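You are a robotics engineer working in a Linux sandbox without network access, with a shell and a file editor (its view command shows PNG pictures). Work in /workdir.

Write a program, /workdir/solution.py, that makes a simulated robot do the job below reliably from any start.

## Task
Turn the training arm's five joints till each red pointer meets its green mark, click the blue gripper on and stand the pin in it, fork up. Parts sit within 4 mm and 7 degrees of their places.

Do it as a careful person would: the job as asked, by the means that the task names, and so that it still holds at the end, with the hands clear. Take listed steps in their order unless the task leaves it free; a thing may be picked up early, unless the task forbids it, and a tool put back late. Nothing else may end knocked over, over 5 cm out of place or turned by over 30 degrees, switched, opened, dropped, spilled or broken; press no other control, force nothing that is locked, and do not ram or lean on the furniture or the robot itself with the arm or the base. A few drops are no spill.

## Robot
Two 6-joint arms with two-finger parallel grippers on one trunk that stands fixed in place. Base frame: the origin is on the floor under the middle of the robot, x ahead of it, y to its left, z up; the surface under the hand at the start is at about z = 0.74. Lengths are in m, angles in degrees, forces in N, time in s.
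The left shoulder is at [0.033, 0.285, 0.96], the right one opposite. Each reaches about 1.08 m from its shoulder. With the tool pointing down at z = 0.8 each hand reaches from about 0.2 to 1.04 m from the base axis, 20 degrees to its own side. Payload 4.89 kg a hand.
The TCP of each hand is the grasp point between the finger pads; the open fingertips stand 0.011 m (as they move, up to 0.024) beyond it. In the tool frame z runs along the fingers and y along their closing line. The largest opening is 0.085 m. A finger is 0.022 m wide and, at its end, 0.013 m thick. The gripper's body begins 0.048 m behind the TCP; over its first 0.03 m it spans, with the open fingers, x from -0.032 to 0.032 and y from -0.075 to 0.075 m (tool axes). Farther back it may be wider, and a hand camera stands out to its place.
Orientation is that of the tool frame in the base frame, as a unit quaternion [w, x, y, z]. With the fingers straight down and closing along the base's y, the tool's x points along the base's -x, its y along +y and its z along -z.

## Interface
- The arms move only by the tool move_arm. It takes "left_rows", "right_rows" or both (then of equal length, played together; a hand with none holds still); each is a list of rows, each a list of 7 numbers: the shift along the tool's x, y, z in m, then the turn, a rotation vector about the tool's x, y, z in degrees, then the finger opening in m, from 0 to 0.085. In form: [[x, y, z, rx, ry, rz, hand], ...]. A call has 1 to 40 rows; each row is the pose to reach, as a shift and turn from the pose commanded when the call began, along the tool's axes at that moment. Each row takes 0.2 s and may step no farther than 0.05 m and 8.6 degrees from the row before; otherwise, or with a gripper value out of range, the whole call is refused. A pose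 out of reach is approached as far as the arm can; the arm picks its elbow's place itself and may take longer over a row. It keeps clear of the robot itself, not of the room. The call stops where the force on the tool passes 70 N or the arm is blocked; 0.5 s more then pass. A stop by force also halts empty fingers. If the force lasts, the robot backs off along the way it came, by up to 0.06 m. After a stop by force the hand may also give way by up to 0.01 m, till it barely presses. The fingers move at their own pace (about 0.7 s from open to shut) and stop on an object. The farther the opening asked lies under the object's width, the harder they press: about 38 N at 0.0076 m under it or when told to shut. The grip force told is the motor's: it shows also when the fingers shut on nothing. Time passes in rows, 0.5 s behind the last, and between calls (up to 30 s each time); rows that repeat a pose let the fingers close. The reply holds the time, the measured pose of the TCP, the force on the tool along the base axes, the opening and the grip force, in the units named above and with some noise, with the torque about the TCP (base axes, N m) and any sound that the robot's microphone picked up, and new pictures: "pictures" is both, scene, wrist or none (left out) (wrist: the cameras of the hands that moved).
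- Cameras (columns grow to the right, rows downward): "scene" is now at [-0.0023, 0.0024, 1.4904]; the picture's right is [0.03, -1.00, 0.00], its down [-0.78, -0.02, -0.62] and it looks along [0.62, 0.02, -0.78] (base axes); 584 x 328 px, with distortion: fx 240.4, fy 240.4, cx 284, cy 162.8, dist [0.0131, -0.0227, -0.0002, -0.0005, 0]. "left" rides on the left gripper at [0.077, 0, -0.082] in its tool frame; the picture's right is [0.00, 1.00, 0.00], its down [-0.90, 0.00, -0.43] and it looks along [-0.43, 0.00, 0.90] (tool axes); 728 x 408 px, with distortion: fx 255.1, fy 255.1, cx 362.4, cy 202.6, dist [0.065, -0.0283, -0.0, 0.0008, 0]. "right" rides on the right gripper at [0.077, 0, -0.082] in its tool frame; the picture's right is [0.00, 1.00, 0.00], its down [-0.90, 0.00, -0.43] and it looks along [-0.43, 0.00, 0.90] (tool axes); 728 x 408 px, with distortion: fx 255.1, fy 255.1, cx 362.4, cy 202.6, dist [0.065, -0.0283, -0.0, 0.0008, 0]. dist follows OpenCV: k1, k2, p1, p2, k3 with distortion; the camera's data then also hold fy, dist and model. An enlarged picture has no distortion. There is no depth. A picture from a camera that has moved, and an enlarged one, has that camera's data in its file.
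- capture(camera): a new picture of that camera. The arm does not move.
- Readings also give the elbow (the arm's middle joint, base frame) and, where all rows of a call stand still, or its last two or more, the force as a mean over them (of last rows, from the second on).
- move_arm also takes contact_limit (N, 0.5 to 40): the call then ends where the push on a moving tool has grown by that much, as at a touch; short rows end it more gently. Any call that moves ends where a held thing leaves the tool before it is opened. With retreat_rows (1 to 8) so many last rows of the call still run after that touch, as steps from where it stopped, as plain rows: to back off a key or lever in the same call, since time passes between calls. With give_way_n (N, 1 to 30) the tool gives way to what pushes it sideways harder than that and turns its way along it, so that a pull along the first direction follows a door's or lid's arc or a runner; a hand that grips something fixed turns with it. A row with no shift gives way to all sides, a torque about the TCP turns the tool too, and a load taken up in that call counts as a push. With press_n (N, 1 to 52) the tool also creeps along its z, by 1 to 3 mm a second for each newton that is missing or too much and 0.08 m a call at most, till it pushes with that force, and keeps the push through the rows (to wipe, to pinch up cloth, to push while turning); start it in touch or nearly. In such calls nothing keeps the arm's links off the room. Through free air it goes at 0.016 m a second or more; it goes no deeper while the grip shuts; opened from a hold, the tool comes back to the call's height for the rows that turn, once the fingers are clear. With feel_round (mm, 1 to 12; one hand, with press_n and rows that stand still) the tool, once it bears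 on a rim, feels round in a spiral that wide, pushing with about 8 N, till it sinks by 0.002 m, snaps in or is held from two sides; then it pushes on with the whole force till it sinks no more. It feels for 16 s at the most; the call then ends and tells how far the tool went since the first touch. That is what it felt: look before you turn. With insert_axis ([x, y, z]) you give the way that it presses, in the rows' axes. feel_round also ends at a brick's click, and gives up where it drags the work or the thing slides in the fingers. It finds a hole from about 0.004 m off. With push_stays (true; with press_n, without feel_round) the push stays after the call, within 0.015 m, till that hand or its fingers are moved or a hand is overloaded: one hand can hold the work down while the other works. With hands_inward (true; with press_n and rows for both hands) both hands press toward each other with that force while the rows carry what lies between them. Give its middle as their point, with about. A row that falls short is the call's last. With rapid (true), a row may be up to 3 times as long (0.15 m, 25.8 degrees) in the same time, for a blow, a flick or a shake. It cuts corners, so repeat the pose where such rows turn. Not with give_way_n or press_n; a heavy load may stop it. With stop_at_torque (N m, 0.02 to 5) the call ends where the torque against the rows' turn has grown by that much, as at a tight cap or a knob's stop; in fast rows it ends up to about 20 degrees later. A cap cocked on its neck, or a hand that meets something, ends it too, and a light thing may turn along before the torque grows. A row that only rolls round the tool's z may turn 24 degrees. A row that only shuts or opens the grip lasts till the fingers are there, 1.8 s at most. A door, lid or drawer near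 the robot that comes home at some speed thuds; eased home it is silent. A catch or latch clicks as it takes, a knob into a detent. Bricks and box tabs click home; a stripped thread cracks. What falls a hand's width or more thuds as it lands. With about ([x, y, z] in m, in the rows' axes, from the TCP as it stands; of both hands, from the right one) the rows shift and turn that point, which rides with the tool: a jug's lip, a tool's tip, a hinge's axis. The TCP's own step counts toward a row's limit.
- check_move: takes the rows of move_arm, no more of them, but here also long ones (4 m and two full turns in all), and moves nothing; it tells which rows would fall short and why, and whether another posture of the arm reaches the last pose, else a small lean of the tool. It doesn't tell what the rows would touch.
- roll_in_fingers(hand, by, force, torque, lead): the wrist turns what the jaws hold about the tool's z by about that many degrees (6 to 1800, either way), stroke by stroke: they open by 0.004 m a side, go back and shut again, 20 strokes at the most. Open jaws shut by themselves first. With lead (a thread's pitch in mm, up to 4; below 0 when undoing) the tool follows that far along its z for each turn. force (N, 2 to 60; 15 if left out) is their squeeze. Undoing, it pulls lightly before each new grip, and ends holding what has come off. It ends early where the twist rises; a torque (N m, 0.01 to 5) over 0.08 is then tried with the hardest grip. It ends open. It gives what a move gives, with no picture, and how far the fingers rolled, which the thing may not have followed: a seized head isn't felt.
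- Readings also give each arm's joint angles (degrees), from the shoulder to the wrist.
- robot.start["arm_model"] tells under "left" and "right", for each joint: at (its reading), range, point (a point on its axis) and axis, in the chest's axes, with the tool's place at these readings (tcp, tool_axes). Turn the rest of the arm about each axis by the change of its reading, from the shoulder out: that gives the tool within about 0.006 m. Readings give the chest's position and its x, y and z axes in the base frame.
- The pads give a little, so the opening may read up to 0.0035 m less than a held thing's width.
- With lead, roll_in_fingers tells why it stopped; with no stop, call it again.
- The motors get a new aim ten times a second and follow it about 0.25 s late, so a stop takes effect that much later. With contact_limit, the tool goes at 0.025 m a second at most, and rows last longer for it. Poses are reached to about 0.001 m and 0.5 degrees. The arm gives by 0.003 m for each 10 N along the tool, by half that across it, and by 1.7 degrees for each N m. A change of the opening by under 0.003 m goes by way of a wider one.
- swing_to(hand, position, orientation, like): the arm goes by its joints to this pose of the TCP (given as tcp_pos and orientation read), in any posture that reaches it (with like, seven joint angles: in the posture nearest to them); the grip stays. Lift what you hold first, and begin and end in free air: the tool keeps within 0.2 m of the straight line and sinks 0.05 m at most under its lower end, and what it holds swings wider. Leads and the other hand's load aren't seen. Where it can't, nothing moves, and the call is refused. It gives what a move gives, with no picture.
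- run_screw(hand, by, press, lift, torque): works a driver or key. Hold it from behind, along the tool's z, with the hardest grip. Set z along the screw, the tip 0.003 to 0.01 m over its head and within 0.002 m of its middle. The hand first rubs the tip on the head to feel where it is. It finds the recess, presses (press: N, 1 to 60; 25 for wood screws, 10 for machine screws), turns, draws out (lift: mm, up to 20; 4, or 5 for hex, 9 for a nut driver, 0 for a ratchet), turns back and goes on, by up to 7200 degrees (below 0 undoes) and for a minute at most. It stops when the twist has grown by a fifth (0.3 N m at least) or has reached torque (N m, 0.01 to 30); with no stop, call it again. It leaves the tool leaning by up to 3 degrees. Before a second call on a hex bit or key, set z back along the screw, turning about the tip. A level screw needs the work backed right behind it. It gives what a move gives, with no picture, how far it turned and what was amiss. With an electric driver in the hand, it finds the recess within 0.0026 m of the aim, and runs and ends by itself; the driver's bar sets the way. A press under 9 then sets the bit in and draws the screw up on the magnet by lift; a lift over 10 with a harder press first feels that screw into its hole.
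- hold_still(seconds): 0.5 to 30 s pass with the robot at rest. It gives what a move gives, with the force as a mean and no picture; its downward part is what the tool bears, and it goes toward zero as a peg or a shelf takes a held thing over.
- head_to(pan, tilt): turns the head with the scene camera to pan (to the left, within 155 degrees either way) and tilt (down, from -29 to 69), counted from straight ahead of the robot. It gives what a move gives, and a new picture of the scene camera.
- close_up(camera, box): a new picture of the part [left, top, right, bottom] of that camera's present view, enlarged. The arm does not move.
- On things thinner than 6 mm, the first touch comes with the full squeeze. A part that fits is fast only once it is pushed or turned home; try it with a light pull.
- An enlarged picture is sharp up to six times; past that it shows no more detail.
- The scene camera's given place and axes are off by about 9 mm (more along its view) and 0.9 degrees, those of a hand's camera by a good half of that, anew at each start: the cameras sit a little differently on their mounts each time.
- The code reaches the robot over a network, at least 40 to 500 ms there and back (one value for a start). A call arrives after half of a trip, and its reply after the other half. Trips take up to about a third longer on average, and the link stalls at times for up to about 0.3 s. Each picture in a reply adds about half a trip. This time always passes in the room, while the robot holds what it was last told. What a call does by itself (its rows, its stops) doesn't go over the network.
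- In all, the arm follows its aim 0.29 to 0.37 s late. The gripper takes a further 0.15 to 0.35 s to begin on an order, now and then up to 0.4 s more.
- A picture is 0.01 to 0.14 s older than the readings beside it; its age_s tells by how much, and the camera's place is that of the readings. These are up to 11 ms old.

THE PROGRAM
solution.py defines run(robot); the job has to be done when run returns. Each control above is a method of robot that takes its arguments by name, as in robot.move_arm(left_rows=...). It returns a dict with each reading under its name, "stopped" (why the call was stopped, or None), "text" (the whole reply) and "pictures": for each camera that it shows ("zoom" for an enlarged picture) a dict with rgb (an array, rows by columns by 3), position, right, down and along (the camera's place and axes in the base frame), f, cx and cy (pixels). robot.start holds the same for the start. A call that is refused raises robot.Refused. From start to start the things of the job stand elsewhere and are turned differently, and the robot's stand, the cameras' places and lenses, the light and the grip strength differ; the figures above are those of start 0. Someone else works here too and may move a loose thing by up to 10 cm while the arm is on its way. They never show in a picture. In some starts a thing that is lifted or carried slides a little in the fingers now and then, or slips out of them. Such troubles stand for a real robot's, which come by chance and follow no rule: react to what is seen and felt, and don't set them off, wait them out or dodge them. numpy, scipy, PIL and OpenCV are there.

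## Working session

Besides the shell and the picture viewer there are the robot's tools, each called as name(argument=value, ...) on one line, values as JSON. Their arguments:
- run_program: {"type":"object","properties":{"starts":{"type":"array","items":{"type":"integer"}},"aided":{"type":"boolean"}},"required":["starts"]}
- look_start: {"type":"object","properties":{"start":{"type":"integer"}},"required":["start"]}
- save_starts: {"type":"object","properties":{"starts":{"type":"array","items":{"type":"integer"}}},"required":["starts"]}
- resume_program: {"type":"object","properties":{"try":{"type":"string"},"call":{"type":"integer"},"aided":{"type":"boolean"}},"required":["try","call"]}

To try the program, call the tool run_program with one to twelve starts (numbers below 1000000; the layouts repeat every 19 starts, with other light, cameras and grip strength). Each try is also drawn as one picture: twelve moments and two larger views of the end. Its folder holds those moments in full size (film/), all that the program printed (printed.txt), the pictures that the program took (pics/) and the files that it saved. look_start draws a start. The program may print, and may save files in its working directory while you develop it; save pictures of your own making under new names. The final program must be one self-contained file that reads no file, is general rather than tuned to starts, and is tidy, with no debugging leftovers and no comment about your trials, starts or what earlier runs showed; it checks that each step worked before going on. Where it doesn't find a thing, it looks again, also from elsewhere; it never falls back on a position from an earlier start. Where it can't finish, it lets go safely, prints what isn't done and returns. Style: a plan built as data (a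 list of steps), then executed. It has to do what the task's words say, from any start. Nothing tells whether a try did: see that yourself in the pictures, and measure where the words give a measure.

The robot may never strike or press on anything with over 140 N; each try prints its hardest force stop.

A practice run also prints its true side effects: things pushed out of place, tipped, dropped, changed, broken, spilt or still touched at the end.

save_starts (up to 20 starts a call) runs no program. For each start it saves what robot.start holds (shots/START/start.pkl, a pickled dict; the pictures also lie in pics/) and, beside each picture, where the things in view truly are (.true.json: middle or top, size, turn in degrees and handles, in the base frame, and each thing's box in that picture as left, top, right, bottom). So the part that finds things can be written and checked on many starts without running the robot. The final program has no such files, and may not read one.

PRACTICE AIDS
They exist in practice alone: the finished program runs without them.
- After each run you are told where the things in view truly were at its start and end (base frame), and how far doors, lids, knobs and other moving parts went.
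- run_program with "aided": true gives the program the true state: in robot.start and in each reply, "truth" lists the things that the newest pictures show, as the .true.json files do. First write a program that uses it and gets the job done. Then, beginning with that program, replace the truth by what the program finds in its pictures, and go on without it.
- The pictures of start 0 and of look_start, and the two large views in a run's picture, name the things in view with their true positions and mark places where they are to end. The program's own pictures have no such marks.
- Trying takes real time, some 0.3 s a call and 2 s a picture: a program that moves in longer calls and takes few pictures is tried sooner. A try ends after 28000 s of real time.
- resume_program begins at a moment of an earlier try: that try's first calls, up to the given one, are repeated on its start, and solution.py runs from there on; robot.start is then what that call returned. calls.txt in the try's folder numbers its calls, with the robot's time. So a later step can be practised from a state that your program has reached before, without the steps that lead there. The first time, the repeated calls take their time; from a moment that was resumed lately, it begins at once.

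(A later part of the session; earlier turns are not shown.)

```bash
cd /workdir && cat src/c_find.py; cat dev/hook.py | head -80
```

```text
# ---------------------------------------------------------------- finding things

BENCH_GREEN = (0.345, 0.44, 0.365)


def colour_mask(view, colour):
    """The pixels of that colour in a wide view, with the colours balanced on the green of the bench."""
    rgb = cv2.GaussianBlur(view.rgb.astype(np.float32), (0, 0), 0.6)
    green = rgb[..., 1] ** 2 / (rgb[..., 0] * rgb[..., 2] + 400)
    rgb *= BENCH_GREEN / np.median(rgb[green >= np.percentile(green, 80)], axis=0)
    hue, saturation, value = cv2.split(cv2.cvtColor(rgb, cv2.COLOR_RGB2HSV))
    bench = (2 * rgb[..., 1] > 1.09 * (rgb[..., 0] + rgb[..., 2])) & (hue > 70) & (hue < 180)
    return {"orange": (hue > 5) & (hue < 42) & (saturation > 0.38),
            "blue": (hue > 198) & (hue < 250) & (saturation > 0.46),
            "black": ~bench & (saturation < 0.4) & (value < 0.33), "bench": bench}[colour]


def silhouette(view, solids, height):
    """The pixels in which the solids hide the level at that height, and a rim round them."""
    rows, columns = view.rgb.shape[:2]
    pixels = np.stack(np.meshgrid(np.arange(0, columns, 2), np.arange(0, rows, 2)), -1)
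    mask = hidden(view.on_level(pixels.reshape(-1, 2), height), view.pose[:3, 3], solids)
    return cv2.dilate(cv2.resize(mask.reshape(pixels.shape[:2]).astype(np.uint8), (columns, rows)), np.ones((5, 5))) > 0


def spots(view, colour, height, least, most):
    """Where patches of that colour and about that size lie, if they are at that height."""
    mask = cv2.morphologyEx(colour_mask(view, colour).astype(np.uint8), cv2.MORPH_CLOSE, np.ones((3, 3)))
    _, _, stats, centres = cv2.connectedComponentsWithStats(mask)
    places = view.on_level(centres[1:], height)
    sizes = np.sqrt(stats[1:, cv2.CC_STAT_AREA]) / view.scale(places)
    return places[(sizes > least) & (sizes < most)]


def specks(view, height, known):
    """Places on a level where something small and full of corners lies amid the green, the loneliest first."""
    span = int(0.03 * view.scale(view.on_level(view.centre, height)))
    red, green, blue = cv2.split(view.soft)
    free = (~silhouette(view, known + view.cover, height - 0.01)).astype(np.float32)
    window = (3 * span, 3 * span)
    share = cv2.blur(free * (green > np.maximum(red, blue) + 3), window) / (cv2.blur(free, window) + 0.02)
    gx, gy = (cv2.Sobel(green, -1, *order) * free for order in ((1, 0), (0, 1)))
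    xx, yy, xy = (cv2.GaussianBlur(term, (0, 0), span / 2) for term in (gx * gx, gy * gy, gx * gy))
    corners = (xx + yy - np.hypot(xx - yy, 2 * xy)) * free * (share > 0.5)
    rows, columns = np.nonzero((corners == cv2.dilate(corners, np.ones((2 * span, 2 * span)))) & (corners > 150))
    return view.on_level(np.c_[columns, rows][np.argsort(-share[rows, columns])], height)


def changes_since(before, now, height, known):
    """Places on a level where two pictures from one place differ, the clearest first."""
    pixels = np.stack(np.meshgrid(*map(np.arange, now.rgb.shape[1::-1])), -1)
    then = sampled(before.soft, before.pixels(now.on_level(pixels, height)))
    then *= np.median(now.soft / (then + 1), (0, 1))
    near = np.ones((3, 3))
    gap = np.maximum(now.soft - cv2.dilate(then, near), cv2.erode(then, near) - now.soft).max(2)
    gap = cv2.GaussianBlur(np.clip(gap, 0, 30) * ~silhouette(now, known, height - 0.01), (0, 0), 4)
    rows, columns = np.nonzero((gap == cv2.dilate(gap, np.ones((25, 25)))) & (gap > 3))
    return now.on_level(np.c_[columns, rows][np.argsort(-gap[rows, columns])], height)


def likeliest(view, solids, poses, span, others=(), steps=12):
    """The poses, each slid on its level by up to span, in so many steps, to suit the picture; the best first."""
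    rated = []
    for pose in poses:
        edges = view.edges(placed(solids, pose) + unlined(others), 1.5 * span / steps)
        slide, score = view.best_slide(edges, span, span / steps)
        foot = pose[:3, 3]
        rated.append((score, shift(view.on_level(view.pixels(foot) + slide, foot[2]) - foot) @ pose))
    return [pose for score, pose in sorted(rated, key=lambda pair: -pair[0]) if score > 0]


def fitted(solids, pose, views, spread, others=(), frame=None, **options):
    """The pose that suits the views best. The spread applies along and about the frame's axes."""
    frame = shift(pose[:3, 3]) if frame is None else frame

    def changed(changes):
        return frame @ pose_of(changes) @ inv(frame) @ pose

    return changed(fit(lambda changes: placed(solids, changed(changes)) + unlined(others), spread, views,
                       step=0.001, **options))


ON_LEVEL = (0.004, 0.004, 0, 0, 0, 6)
FAINT, FAIR, SURE = 0.28, 0.48, 0.6   # shares of a thing's edges that show
IN_SIGHT = 0.5                        # the share of a part's edges that should not be hidden


def best_of(solids, poses, views, others, least=0.0):
    """The pose that the views bear out best, and how well."""
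    matches = [(pose, support(placed(solids, pose), views, others, least)) for pose in poses]
    return max(matches, key=lambda match: match[1], default=(None, 0.0))


def rolled(pose, views, others, most, step):
    """The pin's pose turned about its own axis, by up to about `most` degrees, to suit the views."""
    poses = [fitted(PIN.solids, pose @ turn(Z, roll), views, (0, 0, 0, 0, 0, 0.7 * step), others, pose)
             for roll in sorted(range(-most, most + 1, step), key=abs)]
    return best_of(PIN.solids, poses, views, others)[0]


def best_match(view, solids, poses, span, others=()):
    """The best pose on the level near one of the given, and how well the picture bears it out.

    A lying pin gleams in streaks that mislead a coarse search, and may have rolled any way.
    """
    tricky = solids is PIN.solids and is_lying(poses[0])
    poses = likeliest(view, solids, poses, span, others, 25 if tricky else 12)[:3 + len(poses) // 12]
    if tricky:
        poses = likeliest(view, solids, poses, 0.6 * span, others, 24)
    poses = [fitted(solids, pose, [view], ON_LEVEL, others) for pose in poses]
    if tricky and poses:
        pose = best_of(solids, poses, [view], others, IN_SIGHT)[0]
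        lengthwise = shift(PIN.middle(pose)) @ turn(Z, np.degrees(np.arctan2(pose[1, 2], pose[0, 2])))
        poses += [fitted(solids, pose @ turn(Z, roll), [view], (0.003, 0.003, 0, 15, 0, 5), others, lengthwise)
                  for roll in range(0, 180, 26)]
    return best_of(solids, poses, [view], others, IN_SIGHT)


def propped(part, pose, views, others):
    """The pose refitted in height and tilt too, as the part may rest on the edge of something."""
    middle = shift(part.middle(pose))
    for _ in range(2):
        pose = fitted(part.solids, pose, views, (0.002, 0.002, 0.004, 5, 5, 5), others, middle, reaches=WIDER)
    return pose


def in_fingers(part, tool, held, view, others):
    """The pose of a part that was last known at `held` in the tool's frame, and how well it shows.

    The less the picture bears that out, the farther the part is thought to have slid.
    """
    def refit(pose, spread=(0.0007, 0.0004, 0.0004, 0.3, 0.1, 0.3), **options):
        return fitted(part.solids, pose, [view], spread, others, tool, **options)

    def snug(poses, roll):
        pose = best_of(part.solids, poses, [view], others, IN_SIGHT)[0]
        pose = refit(rolled(pose, [view], others, roll, 10)) if part is PIN else pose
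        return best_of(part.solids, [pose], [view], others, IN_SIGHT)

    pose, share = snug([refit(tool @ held)], 20)
    for enough, tip, span, roll in ((0.76, 12, 0.006, 20), (SURE, 42, 0.016, 90)):
        if share < enough:
            slid, better = snug([refit(tool @ turn(Y, angle) @ held, (0.002, 0.0004, 0.004, 0.5, 4, 0.5), spans=(span,))
                                 for angle in range(-tip, tip + 1, 6)], roll)
            if better > share + 0.08:
                pose, share = slid, better
    return pose, share


def fallen(part, view, spot, span, others):
    """The part's likeliest pose near the spot, whichever way up it is, and how well it shows."""
    matches = [best_match(view, part.solids, turned_about(spot, rest, step=6 if is_lying(rest) else 12), span, others)
               for rest in part.rests]
    return max(matches, key=lambda match: match[1])


def turned_about(place, rest=np.eye(4), whole=360, step=12):
    return [shift(place) @ turn(Z, yaw) @ rest for yaw in range(0, whole, step)]


def arm_guesses(view, table):
    """Poses of the training arm's base, taking each orange patch for its shoulder's cap."""
    cap = moved(link_poses(np.eye(4), LEAFLET_ANGLES)[2], (0.02, 0, 0))
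    return [shift(spot) @ turn(Z, yaw) @ shift(-cap)
            for spot in spots(view, "orange", table + cap[2], 0.008, 0.05) for yaw in range(-36, 37, 6)]


def leaflet_walls(view, bench, table, known):
    """Points on upright walls over and behind the lower edges of tall, bright things such as the leaflets.

    An edge is taken to run on, behind the known solids too, until the bench shows above it.
    """
    def is_bare(feet, back):
        board = feet[:, None] + np.outer(np.arange(0.015, 0.17, 0.015), Z + LEAFLET_LEAN * back)
        return sampled(bench, view.pixels(board)).mean(1) > 0.1

    light = cv2.blur(view.rgb.mean(2), (3, 3))
    rows, columns = np.nonzero(((bench[5:-3] > bench[4:-4]) & (light[:-8] > 1.15 * light[8:]))[:, ::4])
    feet = view.on_level(np.c_[4 * columns, rows + 5], table)
    feet = feet[~hidden(feet, view.pose[:3, 3], known)]
    feet = feet[~is_bare(feet, X)] if len(feet) else feet
    groups, walls = connected_components(norm(feet[:, None] - feet, axis=2) < 0.03)[1], [np.zeros((0, 3))]
    for group in np.flatnonzero(np.bincount(groups) > 4):
        middle = feet[groups == group].mean(0)
        along = np.linalg.svd(feet[groups == group] - middle)[2][0]
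        back = np.cross(along, Z) * np.sign(along[1])
        for way in (along, -along) if back[0] > 0.7 else ():
            edge = middle + np.outer(np.arange(0, 0.45, 0.012), way)
            edge = edge[:np.r_[is_bare(edge, back), True].argmax() + 1]
            wall = edge[:, None] + np.outer(np.arange(0, 0.3, 0.015), Z)
            walls += [*wall] + [column + depth * back for depth in (0.06, 0.12, 0.18) for column in wall[::-3, ::2]]
    return np.vstack(walls)


Surroundings = namedtuple("Surroundings", "walls keep_off near right")


def surroundings(view, base, known):
    """Points on the leaflets, points that keep the hands off what lies behind the bench and to its right,
    the x of its near edge and the y of its right one."""
    bench, (x, y, table) = cv2.medianBlur(colour_mask(view, "bench").astype(np.uint8), 5), base[:3, 3]

    def edge(rows, percentile):
        pixels = np.c_[np.arange(len(rows)), rows][bench.any(0)]
        return np.percentile(view.on_level(pixels, table)[:, 0], percentile) if len(pixels) else x

    far = max(edge(bench.argmax(0), 70), x + 0.3) - 0.01
    near = np.clip(edge(len(bench) - bench[::-1].argmax(0), 40), x - 0.4, x - 0.2)
    labels = cv2.connectedComponents(bench)[1]
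    top = np.argwhere(labels == np.bincount(labels.ravel(), bench.ravel()).argmax())[:, ::-1]
    right = min(np.percentile(view.on_level(top, table)[:, 1], 0.2), y - 0.3)
    behind = product([far], np.arange(-0.7, 0.9, 0.03), table + np.arange(0, 0.6, 0.03))
    beside = product(np.arange(near, far, 0.04), right - np.arange(0.02, 0.3, 0.04), [table + 0.07])
    walls = leaflet_walls(view, bench, table, known)
    walls = walls[(walls[:, 0] < far) & (walls[:, 1] > right - 0.05)]
    return Surroundings(walls, np.array([*behind, *beside]), near, right)


# ======================= dev logging
import pickle, time
np.set_printoptions(precision=2, suppress=True, linewidth=200)
LOG = open('log.txt', 'w')
KEEP = []
def log(*a):
    print(*a, file=LOG, flush=True)
def keep(tag, view, solids, others=()):
    im = view.rgb[..., ::-1].copy()
    for p in view.edges(solids + unlined(others), 0.0015).pixel:
        cv2.circle(im, tuple(int(round(v * 16)) for v in p), 10, (0, 255, 255), -1, cv2.LINE_AA, 4)
    if view.rgb.shape[1] > 600: im = cv2.rotate(im, cv2.ROTATE_180)
    cv2.putText(im, tag, (3, 14), 0, 0.5, (0, 0, 255), 1)
    cv2.imwrite(f'ov_{len(KEEP):03d}.jpg', im); KEEP.append(tag)
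    return len(KEEP) - 1
def wrap(cls, name, after=None, before=None):
    f = getattr(cls, name) if cls else globals()[name]
    def g(*a, **k):
        if before: before(*a, **k)
        r = f(*a, **k)
        if after: after(r, *a, **k)
        return r
    g.__name__ = name
    setattr(cls, name, g) if cls else globals().__setitem__(name, g)
def v6(p):
    v = vector_of(p); return np.r_[v[:3] * 1000, v[3:]]
TRUE = {}
NOW = [0]; LAST = ['']
def seen(r, hand, reply):
    NOW[0] = reply.get('t', NOW[0])
    for k in reply.get('truth') or []: TRUE[k['name']] = k
    if reply.get('stopped'): log('   STOPPED', reply['stopped'][:150], hand.force)
    LAST[0] = reply['text']
    if 'heard:' in reply['text'] and 'snap' in reply['text'] or 'pop' in reply['text'] or 'thud' in reply['text']:
        log('   heard', [l for l in reply['text'].splitlines() if l.startswith('heard')])
wrap(Hand, 'note', seen)
wrap(Hand, 'follow', lambda r, h, poses, **k: r or log('   SHORT', h.name, len(poses), v6(poses[-1]), v6(h.pose), h.joints, LAST[0][:400].replace('\n', ' | ')))
wrap(Job, 'recover', None, lambda j: log('   RECOVER', j.setbacks))
wrap(Job, 'calibrate', lambda r, j: log('calibrated', j.hand.name, v6(j.base), j.angles, j.hand.mount * [1000, 1000, 1000, 1, 1, 1]))
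wrap(Job, 'read_arm', lambda r, j: log('angles', j.angles, 'offset %.1f' % (j.offset(j.angles) * 1000), 'support', np.array([j.link_support(j.views, k, j.angles) or 0 for k in range(6)]), len(j.views) // 2, keep('arm', j.views[-2], j.arm()), keep('arm', j.views[-1], j.arm())))
wrap(Job, 'felt_angles', lambda r, j, *a: log('   felt', r, 'F', j.hand.force))
wrap(Job, 'close_in', lambda r, j, tool, w: log('grip', j.hand.name, 'tilt %.0f' % tilt_of(tool), 'w', w, j.hand.width, 'F', j.hand.force - r, j.hand.joints.round()))
wrap(None, 'best_match', lambda r, view, solids, poses, span, others=(), **k: log('match', len(solids), len(poses), None if r[0] is None else v6(r[0]), '%.2f' % r[1], None if r[0] is None else keep('match', view, placed(solids, r[0]), others)))
_look = Job.look_at_load
def look(j, *a):
    h = j.hand; held = h.load[1]; views = []
    f = h.view
    h.view = lambda *b: views.append(f(*b)) or views[-1]
    try:
        return _look(j, *a)
    finally:
        del h.view
        if h.load and views:
            P = placed(h.load[0].solids, h.pose @ h.load[1])
            pickle.dump(plain(dict(view=views[-1], tool=h.pose, held=held, part=h.load[0], width=h.width, others=j.arm())), open(f'held_{len(KEEP):03d}.pkl', 'wb'))
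            log('sight held', v6(inv(held) @ h.load[1]), 'support %.2f' % support(P, views[-1:], j.arm()), 'w', h.width, keep('sight', views[-1], P + j.arm()))
Job.look_at_load = look
SEAT = []
wrap(Job, 'sight', lambda r, j, seat: (log('      seat', (r[:3, 3] - seat[:3, 3]) * 1000), SEAT.__setitem__(slice(None), [r])))
def loaded(r, j):
    if SEAT and j.hand.load:
        log('   at', v6(inv(SEAT[0]) @ j.hand.pose @ j.hand.load[1])[:3].round(1), 'F', j.hand.force, *j.hand.sounds)
wrap(Job, 'check_load', loaded)
wrap(Job, 'let_go', lambda *a: SEAT.clear())
wrap(Job, 'near_seat', lambda r, j, part, views, *a: r is not None and log('near seat', part.name, v6(inv(j.flange() @ part.seat) @ r)))
def found(r, j, part):
    t = TRUE.get({'pin': 'sample clevis pin'}.get(part.name, part.name), {})
    log('FOUND', part.name, (part.middle(r) * 1000).round(1), 'axis', r[:3, 2], 'true', t.get('centre'), 't', NOW[0])
wrap(Job, 'find', found)
wrap(Job, 'note_surroundings', lambda r, j: log('edge %.3f %.3f' % (j.around.near - j.base[0, 3], j.around.right - j.base[1, 3]), len(j.around.walls)))
def routed(r, j, goal):
    if r and j.hand.load and len(r) > 6:
        P = np.array([j.hand.load_at(p) for p in r])
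        log('route', j.hand.name, len(r), 'rows', (P[:, 2] > 0.89).sum(), 'high; top %.2f, to edge %.2f, length %.2f' % (P[:, 2].max() - j.table, P[:, 0].min() - j.around.near, norm(np.diff(P, axis=0), axis=1).sum()))
wrap(Job, 'route', routed)
wrap(Hand, 'first_missed', lambda r, h, stops: r is None or log('   missed', h.name, r, len(stops), h.joints.round(), stops[r].round(), WHY[0]))
WHY = ['']
wrap(Job, 'set_aside', lambda *a: log('SET ASIDE'))
```

run_program(starts=[124,125,126,127,128,129,130,131,132,133,134,135])

```text
start 124: the program ran to its end; ended at 569 s after 348 calls; force stops 0; side effects: none; picture: runs/040_start124/film.png
truly, at the start (base frame, m): sample clevis pin middle [0.527, 0.072, 0.778], turned -50.0 degrees; blue gripper middle [0.521, -0.268, 0.759], turned 174.0 degrees; training arm forearm middle [0.527, 0.028, 0.908], turned to -60.0 degrees (shut -60.0, open 0.0); training arm wrist middle [0.54, 0.096, 0.875], turned to 120.0 degrees (shut 120.0, open 0.0); training arm flange middle [0.567, 0.122, 0.854], turned to 90.0 degrees (shut 90.0, open 0.0); training arm upper link middle [0.497, -0.059, 0.888], turned to 60.0 degrees (shut 60.0, open 0.0); leaflet middle [0.747, -0.275, 0.873], turned -90.0 degrees; training arm turret middle [0.504, -0.109, 0.807], turned to -45.0 degrees (shut -45.0, open 0.0); black pin block middle [0.527, 0.072, 0.749], turned -74.0 degrees
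truly, at the end (base frame, m): sample clevis pin middle [0.385, -0.066, 0.993], turned -89.0 degrees; blue gripper middle [0.385, -0.066, 0.955], turned 91.0 degrees; gold cover disc middle [0.375, 0.6, 0.744], turned -90.0 degrees
truly, parts that move: training arm forearm turns from -60 (shut) to 0 (open) degrees: -60 at the start, -60.1 to 0.5 on the way, 0.5 at the end; training arm wrist turns from 120 (shut) to 0 (open) degrees: 120 at the start, -0.3 to 120.1 on the way, 0.3 at the end; training arm flange turns from 90 (shut) to 0 (open) degrees: 90 at the start, -0.1 to 90.3 on the way, 0 at the end; training arm upper link turns from 60 (shut) to 0 (open) degrees: 60 at the start, -0.5 to 60.1 on the way, -0.2 at the end; training arm turret turns from -45 (shut) to 0 (open) degrees: -45 at the start, -45.1 to 1.1 on the way, 0.3 at the end
Done: the pointers are on their marks, the gripper is on and the pin stands in it.

start 125: the program ran to its end; ended at 600 s after 384 calls; force stops 0; side effects: none; picture: runs/040_start125/film.png
truly, at the start (base frame, m): sample clevis pin middle [0.479, 0.203, 0.778], turned -67.0 degrees; blue gripper middle [0.4, -0.266, 0.759], turned 147.0 degrees; training arm wrist middle [0.54, 0.146, 0.875], turned to 120.0 degrees (shut 120.0, open 0.0); training arm forearm middle [0.527, 0.078, 0.908], turned to -60.0 degrees (shut -60.0, open 0.0); training arm flange middle [0.567, 0.172, 0.854], turned to 90.0 degrees (shut 90.0, open 0.0); leaflet middle [0.682, -0.327, 0.873], turned -93.0 degrees; training arm upper link middle [0.497, -0.009, 0.888], turned to 60.0 degrees (shut 60.0, open 0.0); black pin block middle [0.479, 0.203, 0.749], turned -91.0 degrees; training arm turret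 middle [0.504, -0.059, 0.807], turned to -45.0 degrees (shut -45.0, open 0.0)
truly, at the end (base frame, m): sample clevis pin middle [0.384, -0.017, 0.993], turned -88.0 degrees; blue gripper middle [0.385, -0.017, 0.955], turned -90.0 degrees
truly, parts that move: training arm wrist turns from 120 (shut) to 0 (open) degrees: 120 at the start, -0.4 to 120.2 on the way, -0.3 at the end; training arm forearm turns from -60 (shut) to 0 (open) degrees: -60 at the start, -60 to 0.4 on the way, 0.4 at the end; training arm flange turns from 90 (shut) to 0 (open) degrees: 90 at the start, -0.2 to 90.5 on the way, 0 at the end; training arm upper link turns from 60 (shut) to 0 (open) degrees: 60 at the start, -0.2 to 60.1 on the way, -0.1 at the end; training arm turret turns from -45 (shut) to 0 (open) degrees: -45 at the start, -45.2 to 1 on the way, 0.2 at the end
Done: the pointers are on their marks, the gripper is on and the pin stands in it.

start 126: the program ran to its end; ended at 885 s after 534 calls; force stops 0; side effects: none; picture: runs/040_start126/film.png
truly, at the start (base frame, m): sample clevis pin middle [0.631, 0.044, 0.778], turned -80.0 degrees; blue gripper middle [0.523, -0.309, 0.759], turned 55.0 degrees; training arm wrist middle [0.59, 0.096, 0.875], turned to 120.0 degrees (shut 120.0, open 0.0); training arm forearm middle [0.577, 0.028, 0.908], turned to -60.0 degrees (shut -60.0, open 0.0); training arm flange middle [0.617, 0.121, 0.854], turned to 90.0 degrees (shut 90.0, open 0.0); training arm upper link middle [0.547, -0.059, 0.888], turned to 60.0 degrees (shut 60.0, open 0.0); black pin block middle [0.631, 0.044, 0.749], turned -104.0 degrees; training arm turret middle [0.554, -0.109, 0.807], turned to -45.0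 degrees (shut -45.0, open 0.0); leaflet middle [0.744, -0.271, 0.873], turned -107.0 degrees
truly, at the end (base frame, m): sample clevis pin middle [0.435, -0.066, 0.992], turned -90.0 degrees; blue gripper middle [0.435, -0.066, 0.955], turned -89.0 degrees; gold cover disc middle [0.425, 0.6, 0.744], turned -90.0 degrees
truly, parts that move: training arm wrist turns from 120 (shut) to 0 (open) degrees: 120 at the start, -0.4 to 120.2 on the way, -0.2 at the end; training arm forearm turns from -60 (shut) to 0 (open) degrees: -60 at the start, -60.2 to 0.5 on the way, 0.4 at the end; training arm flange turns from 90 (shut) to 0 (open) degrees: 90 at the start, -0.1 to 90.6 on the way, -0 at the end; training arm upper link turns from 60 (shut) to 0 (open) degrees: 60 at the start, 0 to 60.3 on the way, 0.1 at the end; training arm turret turns from -45 (shut) to 0 (open) degrees: -45 at the start, -45 to 1.2 on the way, -0 at the end
While trying to stand the pin in the gripper: the pin slipped out of the fingers.
While trying to stand the pin in the gripper: the pin slipped out of the fingers.
Done: the pointers are on their marks, the gripper is on and the pin stands in it.

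start 127: the program ran to its end; ended at 1405 s after 688 calls; force stops 0; side effects: none; picture: runs/040_start127/film.png
truly, at the start (base frame, m): sample clevis pin middle [0.441, 0.218, 0.778], turned -53.0 degrees; blue gripper middle [0.454, -0.16, 0.759], turned -91.0 degrees; training arm wrist middle [0.59, 0.146, 0.875], turned to 120.0 degrees (shut 120.0, open 0.0); training arm flange middle [0.617, 0.171, 0.854], turned to 90.0 degrees (shut 90.0, open 0.0); training arm forearm middle [0.577, 0.078, 0.908], turned to -60.0 degrees (shut -60.0, open 0.0); training arm upper link middle [0.547, -0.009, 0.888], turned to 60.0 degrees (shut 60.0, open 0.0); black pin block middle [0.441, 0.218, 0.749], turned -77.0 degrees; training arm turret middle [0.554, -0.059, 0.807], turned to -45.0 degrees (shut -45.0, open 0.0); leaflet middle [0.769, -0.247, 0.873], turned -92.0 degrees
truly, at the end (base frame, m): sample clevis pin middle [0.435, -0.016, 0.992], turned 89.0 degrees; blue gripper middle [0.435, -0.016, 0.955], turned 90.0 degrees; gold cover disc middle [0.425, 0.65, 0.744], turned -90.0 degrees
truly, parts that move: training arm wrist turns from 120 (shut) to 0 (open) degrees: 120 at the start, -0.9 to 120.2 on the way, -0.3 at the end; training arm flange turns from 90 (shut) to 0 (open) degrees: 90 at the start, -0.2 to 90 on the way, -0 at the end; training arm forearm turns from -60 (shut) to 0 (open) degrees: -60 at the start, -60.2 to 5 on the way, 0.4 at the end; training arm upper link turns from 60 (shut) to 0 (open) degrees: 60 at the start, -0.5 to 60 on the way, 0.3 at the end; training arm turret turns from -45 (shut) to 0 (open) degrees: -45 at the start, -45.3 to 6.6 on the way, 0.2 at the end
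While trying to stand the pin in the gripper: the pin does not show clearly in the fingers.
While trying to stand the pin in the gripper: the pin does not show clearly in the fingers.
While trying to stand the pin in the gripper: the pin slid in the fingers.
While trying to stand the pin in the gripper: the pin slipped out of the fingers.
The blue gripper does not sit in its place.
The joints do not show clearly; going by what the hand felt.
While trying to turn the turret to its mark: the fingers touched something on their way in.
The joints do not show clearly; going by what the hand felt.
While trying to click the blue gripper on: the blue gripper slid in the fingers.
Done: the pointers are on their marks, the gripper is on and the pin stands in it.

start 128: the program ran to its end; ended at 597 s after 378 calls; force stops 0; side effects: none; picture: runs/040_start128/film.png
truly, at the start (base frame, m): sample clevis pin middle [0.631, 0.195, 0.778], turned -89.0 degrees; blue gripper middle [0.518, -0.14, 0.759], turned 4.0 degrees; training arm forearm middle [0.627, 0.128, 0.908], turned to -60.0 degrees (shut -60.0, open 0.0); training arm wrist middle [0.64, 0.196, 0.875], turned to 120.0 degrees (shut 120.0, open 0.0); training arm flange middle [0.667, 0.221, 0.854], turned to 90.0 degrees (shut 90.0, open 0.0); training arm upper link middle [0.597, 0.041, 0.888], turned to 60.0 degrees (shut 60.0, open 0.0); black pin block middle [0.631, 0.195, 0.749], turned -113.0 degrees; training arm turret middle [0.604, -0.009, 0.807], turned to -45.0 degrees (shut -45.0, open 0.0); leaflet middle [0.835, -0.289, 0.873], turned -95.0 degrees
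truly, at the end (base frame, m): sample clevis pin middle [0.485, 0.033, 0.992], turned -85.0 degrees; blue gripper middle [0.485, 0.033, 0.955], turned -90.0 degrees
truly, parts that move: training arm forearm turns from -60 (shut) to 0 (open) degrees: -60 at the start, -60 to 0.6 on the way, 0.6 at the end; training arm wrist turns from 120 (shut) to 0 (open) degrees: 120 at the start, -0.4 to 120.2 on the way, -0.3 at the end; training arm flange turns from 90 (shut) to 0 (open) degrees: 90 at the start, -0 to 90.2 on the way, 0.1 at the end; training arm upper link turns from 60 (shut) to 0 (open) degrees: 60 at the start, -0.5 to 60.3 on the way, -0.2 at the end; training arm turret turns from -45 (shut) to 0 (open) degrees: -45 at the start, -45 to 1.6 on the way, 0.1 at the end
Done: the pointers are on their marks, the gripper is on and the pin stands in it.

start 129: the program ran to its end; ended at 568 s after 354 calls; force stops 0; side effects: none; picture: runs/040_start129/film.png
truly, at the start (base frame, m): sample clevis pin middle [0.469, 0.021, 0.778], turned -68.0 degrees; blue gripper middle [0.373, -0.151, 0.759], turned -69.0 degrees; training arm wrist middle [0.59, 0.046, 0.875], turned to 120.0 degrees (shut 120.0, open 0.0); training arm flange middle [0.617, 0.072, 0.854], turned to 90.0 degrees (shut 90.0, open 0.0); training arm forearm middle [0.577, -0.022, 0.908], turned to -60.0 degrees (shut -60.0, open 0.0); training arm upper link middle [0.547, -0.109, 0.888], turned to 60.0 degrees (shut 60.0, open 0.0); training arm turret middle [0.554, -0.159, 0.807], turned to -45.0 degrees (shut -45.0, open 0.0); leaflet middle [0.796, -0.395, 0.873], turned -88.0 degrees; black pin block middle [0.469, 0.021, 0.749], turned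 -92.0 degrees
truly, at the end (base frame, m): sample clevis pin middle [0.435, -0.116, 0.992], turned -89.0 degrees; blue gripper middle [0.435, -0.117, 0.955], turned -90.0 degrees; gold cover disc middle [0.425, 0.55, 0.744], turned -90.0 degrees
truly, parts that move: training arm wrist turns from 120 (shut) to 0 (open) degrees: 120 at the start, 0 to 120.1 on the way, 0.1 at the end; training arm flange turns from 90 (shut) to 0 (open) degrees: 90 at the start, -0.3 to 90.1 on the way, -0.1 at the end; training arm forearm turns from -60 (shut) to 0 (open) degrees: -60 at the start, -60 to 0.4 on the way, 0.4 at the end; training arm upper link turns from 60 (shut) to 0 (open) degrees: 60 at the start, -0.2 to 60 on the way, -0.1 at the end; training arm turret turns from -45 (shut) to 0 (open) degrees: -45 at the start, -45.1 to 1.1 on the way, 0.4 at the end
Done: the pointers are on their marks, the gripper is on and the pin stands in it.

start 130: the program ran to its end; ended at 610 s after 338 calls; force stops 0; side effects: none; picture: runs/040_start130/film.png
truly, at the start (base frame, m): sample clevis pin middle [0.566, 0.211, 0.778], turned -42.0 degrees; blue gripper middle [0.371, -0.135, 0.759], turned 110.0 degrees; training arm wrist middle [0.59, 0.146, 0.875], turned to 120.0 degrees (shut 120.0, open 0.0); training arm flange middle [0.617, 0.171, 0.854], turned to 90.0 degrees (shut 90.0, open 0.0); training arm forearm middle [0.577, 0.078, 0.908], turned to -60.0 degrees (shut -60.0, open 0.0); training arm upper link middle [0.547, -0.009, 0.888], turned to 60.0 degrees (shut 60.0, open 0.0); training arm turret middle [0.554, -0.059, 0.807], turned to -45.0 degrees (shut -45.0, open 0.0); black pin block middle [0.566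, 0.211, 0.749], turned -66.0 degrees; leaflet middle [0.734, -0.22, 0.873], turned -111.0 degrees
truly, at the end (base frame, m): sample clevis pin middle [0.435, -0.016, 0.992], turned -90.0 degrees; blue gripper middle [0.435, -0.016, 0.955], turned 90.0 degrees; gold cover disc middle [0.425, 0.65, 0.744], turned -90.0 degrees
truly, parts that move: training arm wrist turns from 120 (shut) to 0 (open) degrees: 120 at the start, -0.2 to 120.2 on the way, 0 at the end; training arm flange turns from 90 (shut) to 0 (open) degrees: 90 at the start, 0 to 90.2 on the way, 0 at the end; training arm forearm turns from -60 (shut) to 0 (open) degrees: -60 at the start, -60 to 0.6 on the way, 0.6 at the end; training arm upper link turns from 60 (shut) to 0 (open) degrees: 60 at the start, -0.1 to 60.2 on the way, 0 at the end; training arm turret turns from -45 (shut) to 0 (open) degrees: -45 at the start, -45 to 1.1 on the way, 0 at the end
Done: the pointers are on their marks, the gripper is on and the pin stands in it.

start 131: the program ran to its end; ended at 580 s after 335 calls; force stops 0; side effects: none; picture: runs/040_start131/film.png
truly, at the start (base frame, m): sample clevis pin middle [0.572, 0.236, 0.778], turned -47.0 degrees; blue gripper middle [0.433, -0.283, 0.759], turned -52.0 degrees; training arm wrist middle [0.54, 0.146, 0.875], turned to 120.0 degrees (shut 120.0, open 0.0); training arm forearm middle [0.527, 0.078, 0.908], turned to -60.0 degrees (shut -60.0, open 0.0); training arm flange middle [0.567, 0.171, 0.854], turned to 90.0 degrees (shut 90.0, open 0.0); training arm upper link middle [0.497, -0.009, 0.888], turned to 60.0 degrees (shut 60.0, open 0.0); leaflet middle [0.643, -0.291, 0.873], turned -106.0 degrees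; black pin block middle [0.572, 0.236, 0.749], turned -71.0 degrees; training arm turret middle [0.504, -0.059, 0.807], turned to -45.0 degrees (shut -45.0, open 0.0)
truly, at the end (base frame, m): sample clevis pin middle [0.384, -0.016, 0.993], turned -89.0 degrees; blue gripper middle [0.385, -0.017, 0.955], turned 90.0 degrees; gold cover disc middle [0.375, 0.65, 0.744], turned -90.0 degrees
truly, parts that move: training arm wrist turns from 120 (shut) to 0 (open) degrees: 120 at the start, -0.4 to 120.2 on the way, -0.1 at the end; training arm forearm turns from -60 (shut) to 0 (open) degrees: -60 at the start, -60 to 0.4 on the way, 0.4 at the end; training arm flange turns from 90 (shut) to 0 (open) degrees: 90 at the start, -0.3 to 90 on the way, -0.1 at the end; training arm upper link turns from 60 (shut) to 0 (open) degrees: 60 at the start, -0.2 to 60 on the way, -0.1 at the end; training arm turret turns from -45 (shut) to 0 (open) degrees: -45 at the start, -45.3 to 1.2 on the way, 0.2 at the end
Done: the pointers are on their marks, the gripper is on and the pin stands in it.

start 132: the program ran to its end; ended at 543 s after 358 calls; force stops 0; side effects: none; picture: runs/040_start132/film.png
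truly, at the start (base frame, m): sample clevis pin middle [0.508, 0.164, 0.778], turned -93.0 degrees; blue gripper middle [0.519, -0.226, 0.759], turned 125.0 degrees; training arm wrist middle [0.59, 0.096, 0.875], turned to 120.0 degrees (shut 120.0, open 0.0); training arm forearm middle [0.577, 0.028, 0.908], turned to -60.0 degrees (shut -60.0, open 0.0); training arm flange middle [0.617, 0.122, 0.854], turned to 90.0 degrees (shut 90.0, open 0.0); training arm upper link middle [0.547, -0.059, 0.888], turned to 60.0 degrees (shut 60.0, open 0.0); black pin block middle [0.508, 0.164, 0.749], turned -117.0 degrees; training arm turret middle [0.554, -0.109, 0.807], turned to -45.0 degrees (shut -45.0, open 0.0); leaflet middle [0.805, -0.299, 0.873], turned -92.0 degrees
truly, at the end (base frame, m): sample clevis pin middle [0.435, -0.067, 0.993], turned -89.0 degrees; blue gripper middle [0.435, -0.068, 0.955], turned 91.0 degrees; gold cover disc middle [0.425, 0.6, 0.744], turned -90.0 degrees
truly, parts that move: training arm wrist turns from 120 (shut) to 0 (open) degrees: 120 at the start, -0.3 to 120.2 on the way, -0.3 at the end; training arm forearm turns from -60 (shut) to 0 (open) degrees: -60 at the start, -60 to 0.4 on the way, 0.4 at the end; training arm flange turns from 90 (shut) to 0 (open) degrees: 90 at the start, -0.1 to 90.3 on the way, -0 at the end; training arm upper link turns from 60 (shut) to 0 (open) degrees: 60 at the start, -0.4 to 60.2 on the way, -0.2 at the end; training arm turret turns from -45 (shut) to 0 (open) degrees: -45 at the start, -45.1 to 1.1 on the way, 0.6 at the end
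Done: the pointers are on their marks, the gripper is on and the pin stands in it.

start 133: the program ran to its end; ended at 548 s after 342 calls; force stops 0; side effects: none; picture: runs/040_start133/film.png
truly, at the start (base frame, m): sample clevis pin middle [0.475, 0.222, 0.778], turned -94.0 degrees; blue gripper middle [0.586, -0.254, 0.759], turned -133.0 degrees; training arm wrist middle [0.69, 0.196, 0.875], turned to 120.0 degrees (shut 120.0, open 0.0); training arm flange middle [0.717, 0.221, 0.854], turned to 90.0 degrees (shut 90.0, open 0.0); training arm forearm middle [0.677, 0.128, 0.908], turned to -60.0 degrees (shut -60.0, open 0.0); training arm upper link middle [0.647, 0.041, 0.888], turned to 60.0 degrees (shut 60.0, open 0.0); training arm turret middle [0.654, -0.009, 0.807], turned to -45.0 degrees (shut -45.0, open 0.0); leaflet middle [0.872, -0.298, 0.873], turned -79.0 degrees; black pin block middle [0.475, 0.222, 0.749], turned -118.0 degrees
truly, at the end (base frame, m): sample clevis pin middle [0.535, 0.034, 0.993], turned -89.0 degrees; blue gripper middle [0.535, 0.034, 0.956], turned 90.0 degrees
truly, parts that move: training arm wrist turns from 120 (shut) to 0 (open) degrees: 120 at the start, 0.1 to 120.2 on the way, 0.1 at the end; training arm flange turns from 90 (shut) to 0 (open) degrees: 90 at the start, 0.1 to 90 on the way, 0.1 at the end; training arm forearm turns from -60 (shut) to 0 (open) degrees: -60 at the start, -60 to 0.7 on the way, 0.1 at the end; training arm upper link turns from 60 (shut) to 0 (open) degrees: 60 at the start, -0.2 to 60.1 on the way, -0.1 at the end; training arm turret turns from -45 (shut) to 0 (open) degrees: -45 at the start, -45 to 1.4 on the way, -0.3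 at the end
Done: the pointers are on their marks, the gripper is on and the pin stands in it.

start 134: the program ran to its end; ended at 542 s after 344 calls; force stops 0; side effects: none; picture: runs/040_start134/film.png
truly, at the start (base frame, m): sample clevis pin middle [0.485, 0.246, 0.778], turned -77.0 degrees; blue gripper middle [0.489, 0.071, 0.759], turned -29.0 degrees; training arm upper link middle [0.547, -0.009, 0.888], turned to 60.0 degrees (shut 60.0, open 0.0); training arm forearm middle [0.577, 0.078, 0.908], turned to -60.0 degrees (shut -60.0, open 0.0); training arm turret middle [0.554, -0.059, 0.807], turned to -45.0 degrees (shut -45.0, open 0.0); training arm flange middle [0.617, 0.171, 0.854], turned to 90.0 degrees (shut 90.0, open 0.0); training arm wrist middle [0.59, 0.146, 0.875], turned to 120.0 degrees (shut 120.0, open 0.0); black pin block middle [0.485, 0.246, 0.749], turned -101.0 degrees; gold cover disc middle [0.425, 0.65, 0.744], turned -90.0 degrees; leaflet middle [0.75, -0.324, 0.873], turned -100.0 degrees
truly, at the end (base frame, m): sample clevis pin middle [0.435, -0.015, 0.992], turned -87.0 degrees; blue gripper middle [0.435, -0.016, 0.955], turned 90.0 degrees; gold cover disc middle [0.425, 0.65, 0.744], turned -90.0 degrees
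truly, parts that move: training arm upper link turns from 60 (shut) to 0 (open) degrees: 60 at the start, 0 to 60.1 on the way, 0.1 at the end; training arm forearm turns from -60 (shut) to 0 (open) degrees: -60 at the start, -60 to 0.5 on the way, 0.5 at the end; training arm turret turns from -45 (shut) to 0 (open) degrees: -45 at the start, -45 to 1.1 on the way, 0.1 at the end; training arm flange turns from 90 (shut) to 0 (open) degrees: 90 at the start, -0 to 90.1 on the way, 0 at the end; training arm wrist turns from 120 (shut) to 0 (open) degrees: 120 at the start, 0.1 to 120.2 on the way, 0.2 at the end
Done: the pointers are on their marks, the gripper is on and the pin stands in it.

start 135: the program ran to its end; ended at 571 s after 346 calls; force stops 0; side effects: none; picture: runs/040_start135/film.png
truly, at the start (base frame, m): sample clevis pin middle [0.642, 0.145, 0.778], turned -37.0 degrees; blue gripper middle [0.555, 0.006, 0.759], turned -12.0 degrees; training arm upper link middle [0.597, -0.059, 0.888], turned to 60.0 degrees (shut 60.0, open 0.0); training arm wrist middle [0.64, 0.096, 0.875], turned to 120.0 degrees (shut 120.0, open 0.0); training arm forearm middle [0.627, 0.028, 0.908], turned to -60.0 degrees (shut -60.0, open 0.0); training arm flange middle [0.667, 0.121, 0.854], turned to 90.0 degrees (shut 90.0, open 0.0); training arm turret middle [0.604, -0.109, 0.807], turned to -45.0 degrees (shut -45.0, open 0.0); black pin block middle [0.642, 0.145, 0.749], turned -61.0 degrees; leaflet middle [0.805, -0.328, 0.873], turned -90.0 degrees
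truly, at the end (base frame, m): sample clevis pin middle [0.484, -0.067, 0.992], turned -90.0 degrees; blue gripper middle [0.485, -0.067, 0.955], turned 90.0 degrees; gold cover disc middle [0.475, 0.6, 0.744], turned -90.0 degrees
truly, parts that move: training arm upper link turns from 60 (shut) to 0 (open) degrees: 60 at the start, -0.2 to 60.3 on the way, -0.1 at the end; training arm wrist turns from 120 (shut) to 0 (open) degrees: 120 at the start, -0.2 to 120.2 on the way, -0 at the end; training arm forearm turns from -60 (shut) to 0 (open) degrees: -60 at the start, -60 to 0.6 on the way, 0.6 at the end; training arm flange turns from 90 (shut) to 0 (open) degrees: 90 at the start, 0 to 90.2 on the way, -0 at the end; training arm turret turns from -45 (shut) to 0 (open) degrees: -45 at the start, -45 to 1.6 on the way, 0.5 at the end
Done: the pointers are on their marks, the gripper is on and the pin stands in it.
```

View /workdir/runs/040_start127/film.png

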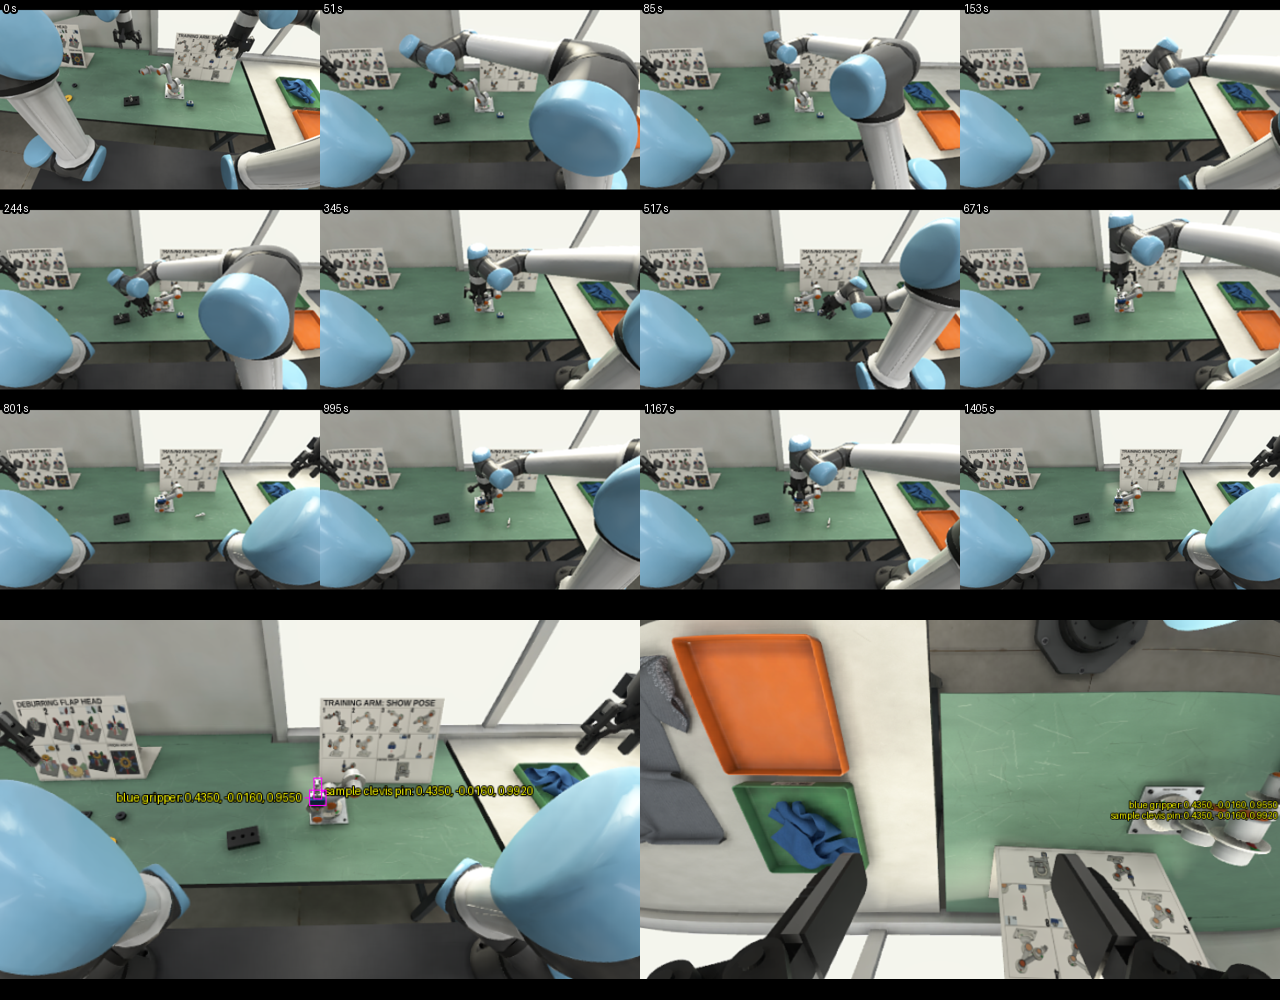

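```bash
cd /workdir/runs/040_start127 && ls; ls pics | wc -l; ls film; wc -l calls.txt; sed -n 300,420p calls.txt | cut -c1-150
```

```text
calls.txt
film
film.png
pics
printed.txt
solution.py
220
00_0s.png
01_51s.png
02_85s.png
03_153s.png
04_244s.png
05_345s.png
06_517s.png
07_671s.png
08_801s.png
09_995s.png
10_1167s.png
11_1405s.png
688 calls.txt
300 581.0 s move_arm
301 581.4 s check_move
302 582.4 s check_move
303 587.1 s move_arm
304 589.1 s move_arm
305 590.5 s hold_still
306 590.9 s close_up
307 591.4 s close_up
308 594.8 s check_move
309 599.8 s move_arm
310 601.2 s head_to
311 601.8 s close_up
312 602.5 s close_up
313 603.5 s close_up
314 604.5 s close_up
315 606.8 s check_move
316 607.2 s check_move
317 608.1 s check_move
318 608.5 s check_move
319 610.5 s move_arm
320 612.2 s check_move
321 621.0 s move_arm
322 622.4 s hold_still
323 622.8 s close_up
324 624.8 s check_move
325 626.0 s move_arm
326 627.4 s hold_still
327 631.6 s move_arm
328 633.5 s move_arm
329 635.2 s move_arm
330 637.0 s move_arm
331 638.8 s move_arm
332 640.4 s move_arm
333 643.5 s move_arm
334 643.9 s check_move
335 647.5 s check_move
336 656.6 s move_arm
337 659.5 s move_arm
338 660.9 s hold_still
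339 661.3 s close_up
340 671.1 s hold_still
341 671.6 s check_move
342 673.0 s check_move
343 674.2 s move_arm
344 675.6 s hold_still
345 676.0 s close_up
346 686.4 s hold_still
347 686.8 s check_move
348 688.1 s check_move
349 689.3 s move_arm
350 690.7 s hold_still
351 691.1 s close_up
352 701.2 s hold_still
353 701.7 s check_move
354 714.4 s check_move
355 723.5 s move_arm
356 728.5 s move_arm
357 729.9 s hold_still
358 730.2 s close_up
359 740.0 s move_arm
360 741.8 s move_arm
361 743.6 s move_arm
362 745.4 s move_arm
363 749.0 s move_arm
364 750.5 s move_arm
365 752.3 s move_arm
366 754.9 s move_arm
367 755.8 s check_move
368 759.6 s move_arm
369 761.0 s head_to
370 761.6 s close_up
371 762.2 s close_up
372 763.4 s close_up
373 764.5 s close_up
374 766.3 s close_up
375 767.9 s close_up
376 769.9 s check_move
377 770.8 s check_move
378 774.6 s move_arm
379 776.6 s move_arm
380 778.0 s hold_still
381 778.4 s close_up
382 786.8 s check_move
383 790.5 s move_arm
384 793.7 s check_move
385 794.0 s check_move
386 797.2 s check_move
387 797.7 s check_move
388 800.7 s check_move
389 801.1 s check_move
390 801.6 s check_move
391 802.6 s check_move
392 806.4 s move_arm
393 807.8 s hold_still
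394 808.2 s close_up
395 808.9 s check_move
396 809.9 s check_move
397 813.9 s move_arm
398 815.3 s hold_still
399 815.7 s close_up
400 817.7 s move_arm
401 818.7 s check_move
402 821.4 s move_arm
403 822.9 s hold_still
404 823.3 s close_up
405 831.0 s check_move
406 832.2 s move_arm
407 833.6 s hold_still
408 837.6 s move_arm
409 839.4 s move_arm
410 841.3 s move_arm
411 844.5 s move_arm
412 845.0 s check_move
413 875.4 s check_move
414 881.0 s move_arm
415 882.4 s hold_still
416 884.8 s hold_still
417 886.4 s move_arm
418 886.8 s check_move
419 888.2 s check_move
420 893.6 s move_arm
```

```bash
cd /workdir/runs/040_start127 && ls pics | grep png | tr '\n' ' '; echo; awk '$4=="close_up"{printf "%s:%s ", $1,$2}' calls.txt; echo; sed -n 420,470p calls.txt | tr '\n' ';'
```

```text
000_left.png 000_right.png 000_scene.png 004_scene.png 005_zoom.png 006_zoom.png 007_zoom.png 014_zoom.png 015_zoom.png 021_zoom.png 022_zoom.png 028_zoom.png 029_zoom.png 035_zoom.png 036_zoom.png 041_zoom.png 042_zoom.png 043_scene.png 044_zoom.png 045_zoom.png 046_zoom.png 047_zoom.png 082_zoom.png 083_zoom.png 117_zoom.png 118_zoom.png 149_zoom.png 150_zoom.png 176_zoom.png 178_zoom.png 210_zoom.png 211_zoom.png 237_zoom.png 238_zoom.png 267_zoom.png 268_zoom.png 272_scene.png 273_zoom.png 274_zoom.png 275_zoom.png 276_zoom.png 285_zoom.png 291_zoom.png 296_zoom.png 314_zoom.png 318_zoom.png 326_zoom.png 349_zoom.png 350_zoom.png 353_scene.png 354_zoom.png 355_zoom.png 356_zoom.png 357_zoom.png 366_zoom.png 383_zoom.png 390_zoom.png 396_zoom.png 404_zoom.png 416_scene.png 417_zoom.png 418_zoom.png 419_zoom.png 420_zoom.png 421_zoom.png 422_zoom.png 428_zoom.png 442_zoom.png 447_zoom.png 452_zoom.png 473_zoom.png 474_zoom.png 479_zoom.png 480_zoom.png 485_zoom.png 486_zoom.png 504_zoom.png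 505_zoom.png 510_zoom.png 511_zoom.png 516_zoom.png 517_zoom.png 544_zoom.png 545_zoom.png 575_zoom.png 576_zoom.png 587_zoom.png 600_zoom.png 607_zoom.png 613_zoom.png 617_zoom.png 623_zoom.png 651_zoom.png 652_zoom.png 655_scene.png 656_zoom.png 657_zoom.png 658_zoom.png 659_zoom.png 660_zoom.png 661_zoom.png 666_zoom.png 681_zoom.png 686_zoom.png 691_zoom.png 705_zoom.png 709_zoom.png 714_zoom.png 742_zoom.png 743_zoom.png 
4:9.6 5:12.8 6:13.9 11:23.3 12:23.9 17:30.5 18:31.1 23:36.9 24:37.5 29:44.5 30:45.1 33:57.8 34:59.0 36:61.4 37:62.0 38:63.1 39:64.2 66:119.2 67:119.8 95:175.4 96:176.0 123:227.8 124:228.4 147:274.3 148:274.9 177:329.4 178:330.0 202:374.8 203:375.4 230:417.7 231:418.3 235:428.5 236:429.1 237:430.1 238:431.3 247:449.0 252:456.5 257:464.9 273:532.9 277:539.6 284:550.3 306:590.9 307:591.4 311:601.8 312:602.5 313:603.5 314:604.5 323:622.8 339:661.3 345:676.0 351:691.1 358:730.2 370:761.6 371:762.2 372:763.4 373:764.5 374:766.3 375:767.9 381:778.4 394:808.2 399:815.7 404:823.3 423:897.2 424:897.8 429:904.2 430:904.8 435:913.7 436:914.3 453:955.1 454:955.7 459:962.1 460:962.7 465:971.1 466:971.8 492:1026.2 493:1026.8 522:1078.2 523:1078.8 534:1098.5 546:1119.2 553:1130.3 559:1139.7 563:1145.3 569:1154.6 596:1201.6 597:1202.2 601:1212.3 602:1212.9 603:1214.0 604:1215.0 605:1216.3 606:1217.8 611:1226.5 626:1250.4 631:1258.0 636:1267.4 649:1328.7 653:1336.4 658:1344.0 685:1395.2 686:1395.8 
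420 893.6 s move_arm;421 895.4 s move_arm;422 896.8 s hold_still;423 897.2 s close_up;424 897.8 s close_up;425 899.1 s check_move;426 899.8 s check_move;427 902.2 s move_arm;428 903.8 s hold_still;429 904.2 s close_up;430 904.8 s close_up;431 906.8 s check_move;432 907.5 s check_move;433 912.0 s move_arm;434 913.4 s hold_still;435 913.7 s close_up;436 914.3 s close_up;437 930.0 s check_move;438 930.4 s check_move;439 930.8 s check_move;440 931.3 s check_move;441 933.5 s move_arm;442 934.4 s check_move;443 937.6 s move_arm;444 939.0 s hold_still;445 941.9 s move_arm;446 943.6 s move_arm;447 946.0 s hold_still;448 946.5 s check_move;449 947.3 s check_move;450 951.5 s move_arm;451 953.3 s move_arm;452 954.7 s hold_still;453 955.1 s close_up;454 955.7 s close_up;455 957.1 s check_move;456 958.0 s check_move;457 960.4 s move_arm;458 961.7 s hold_still;459 962.1 s close_up;460 962.7 s close_up;461 964.7 s check_move;462 965.5 s check_move;463 969.4 s move_arm;464 970.8 s hold_still;465 971.1 s close_up;466 971.8 s close_up;467 982.0 s check_move;468 982.4 s check_move;469 982.9 s check_move;470 983.3 s check_move;
```

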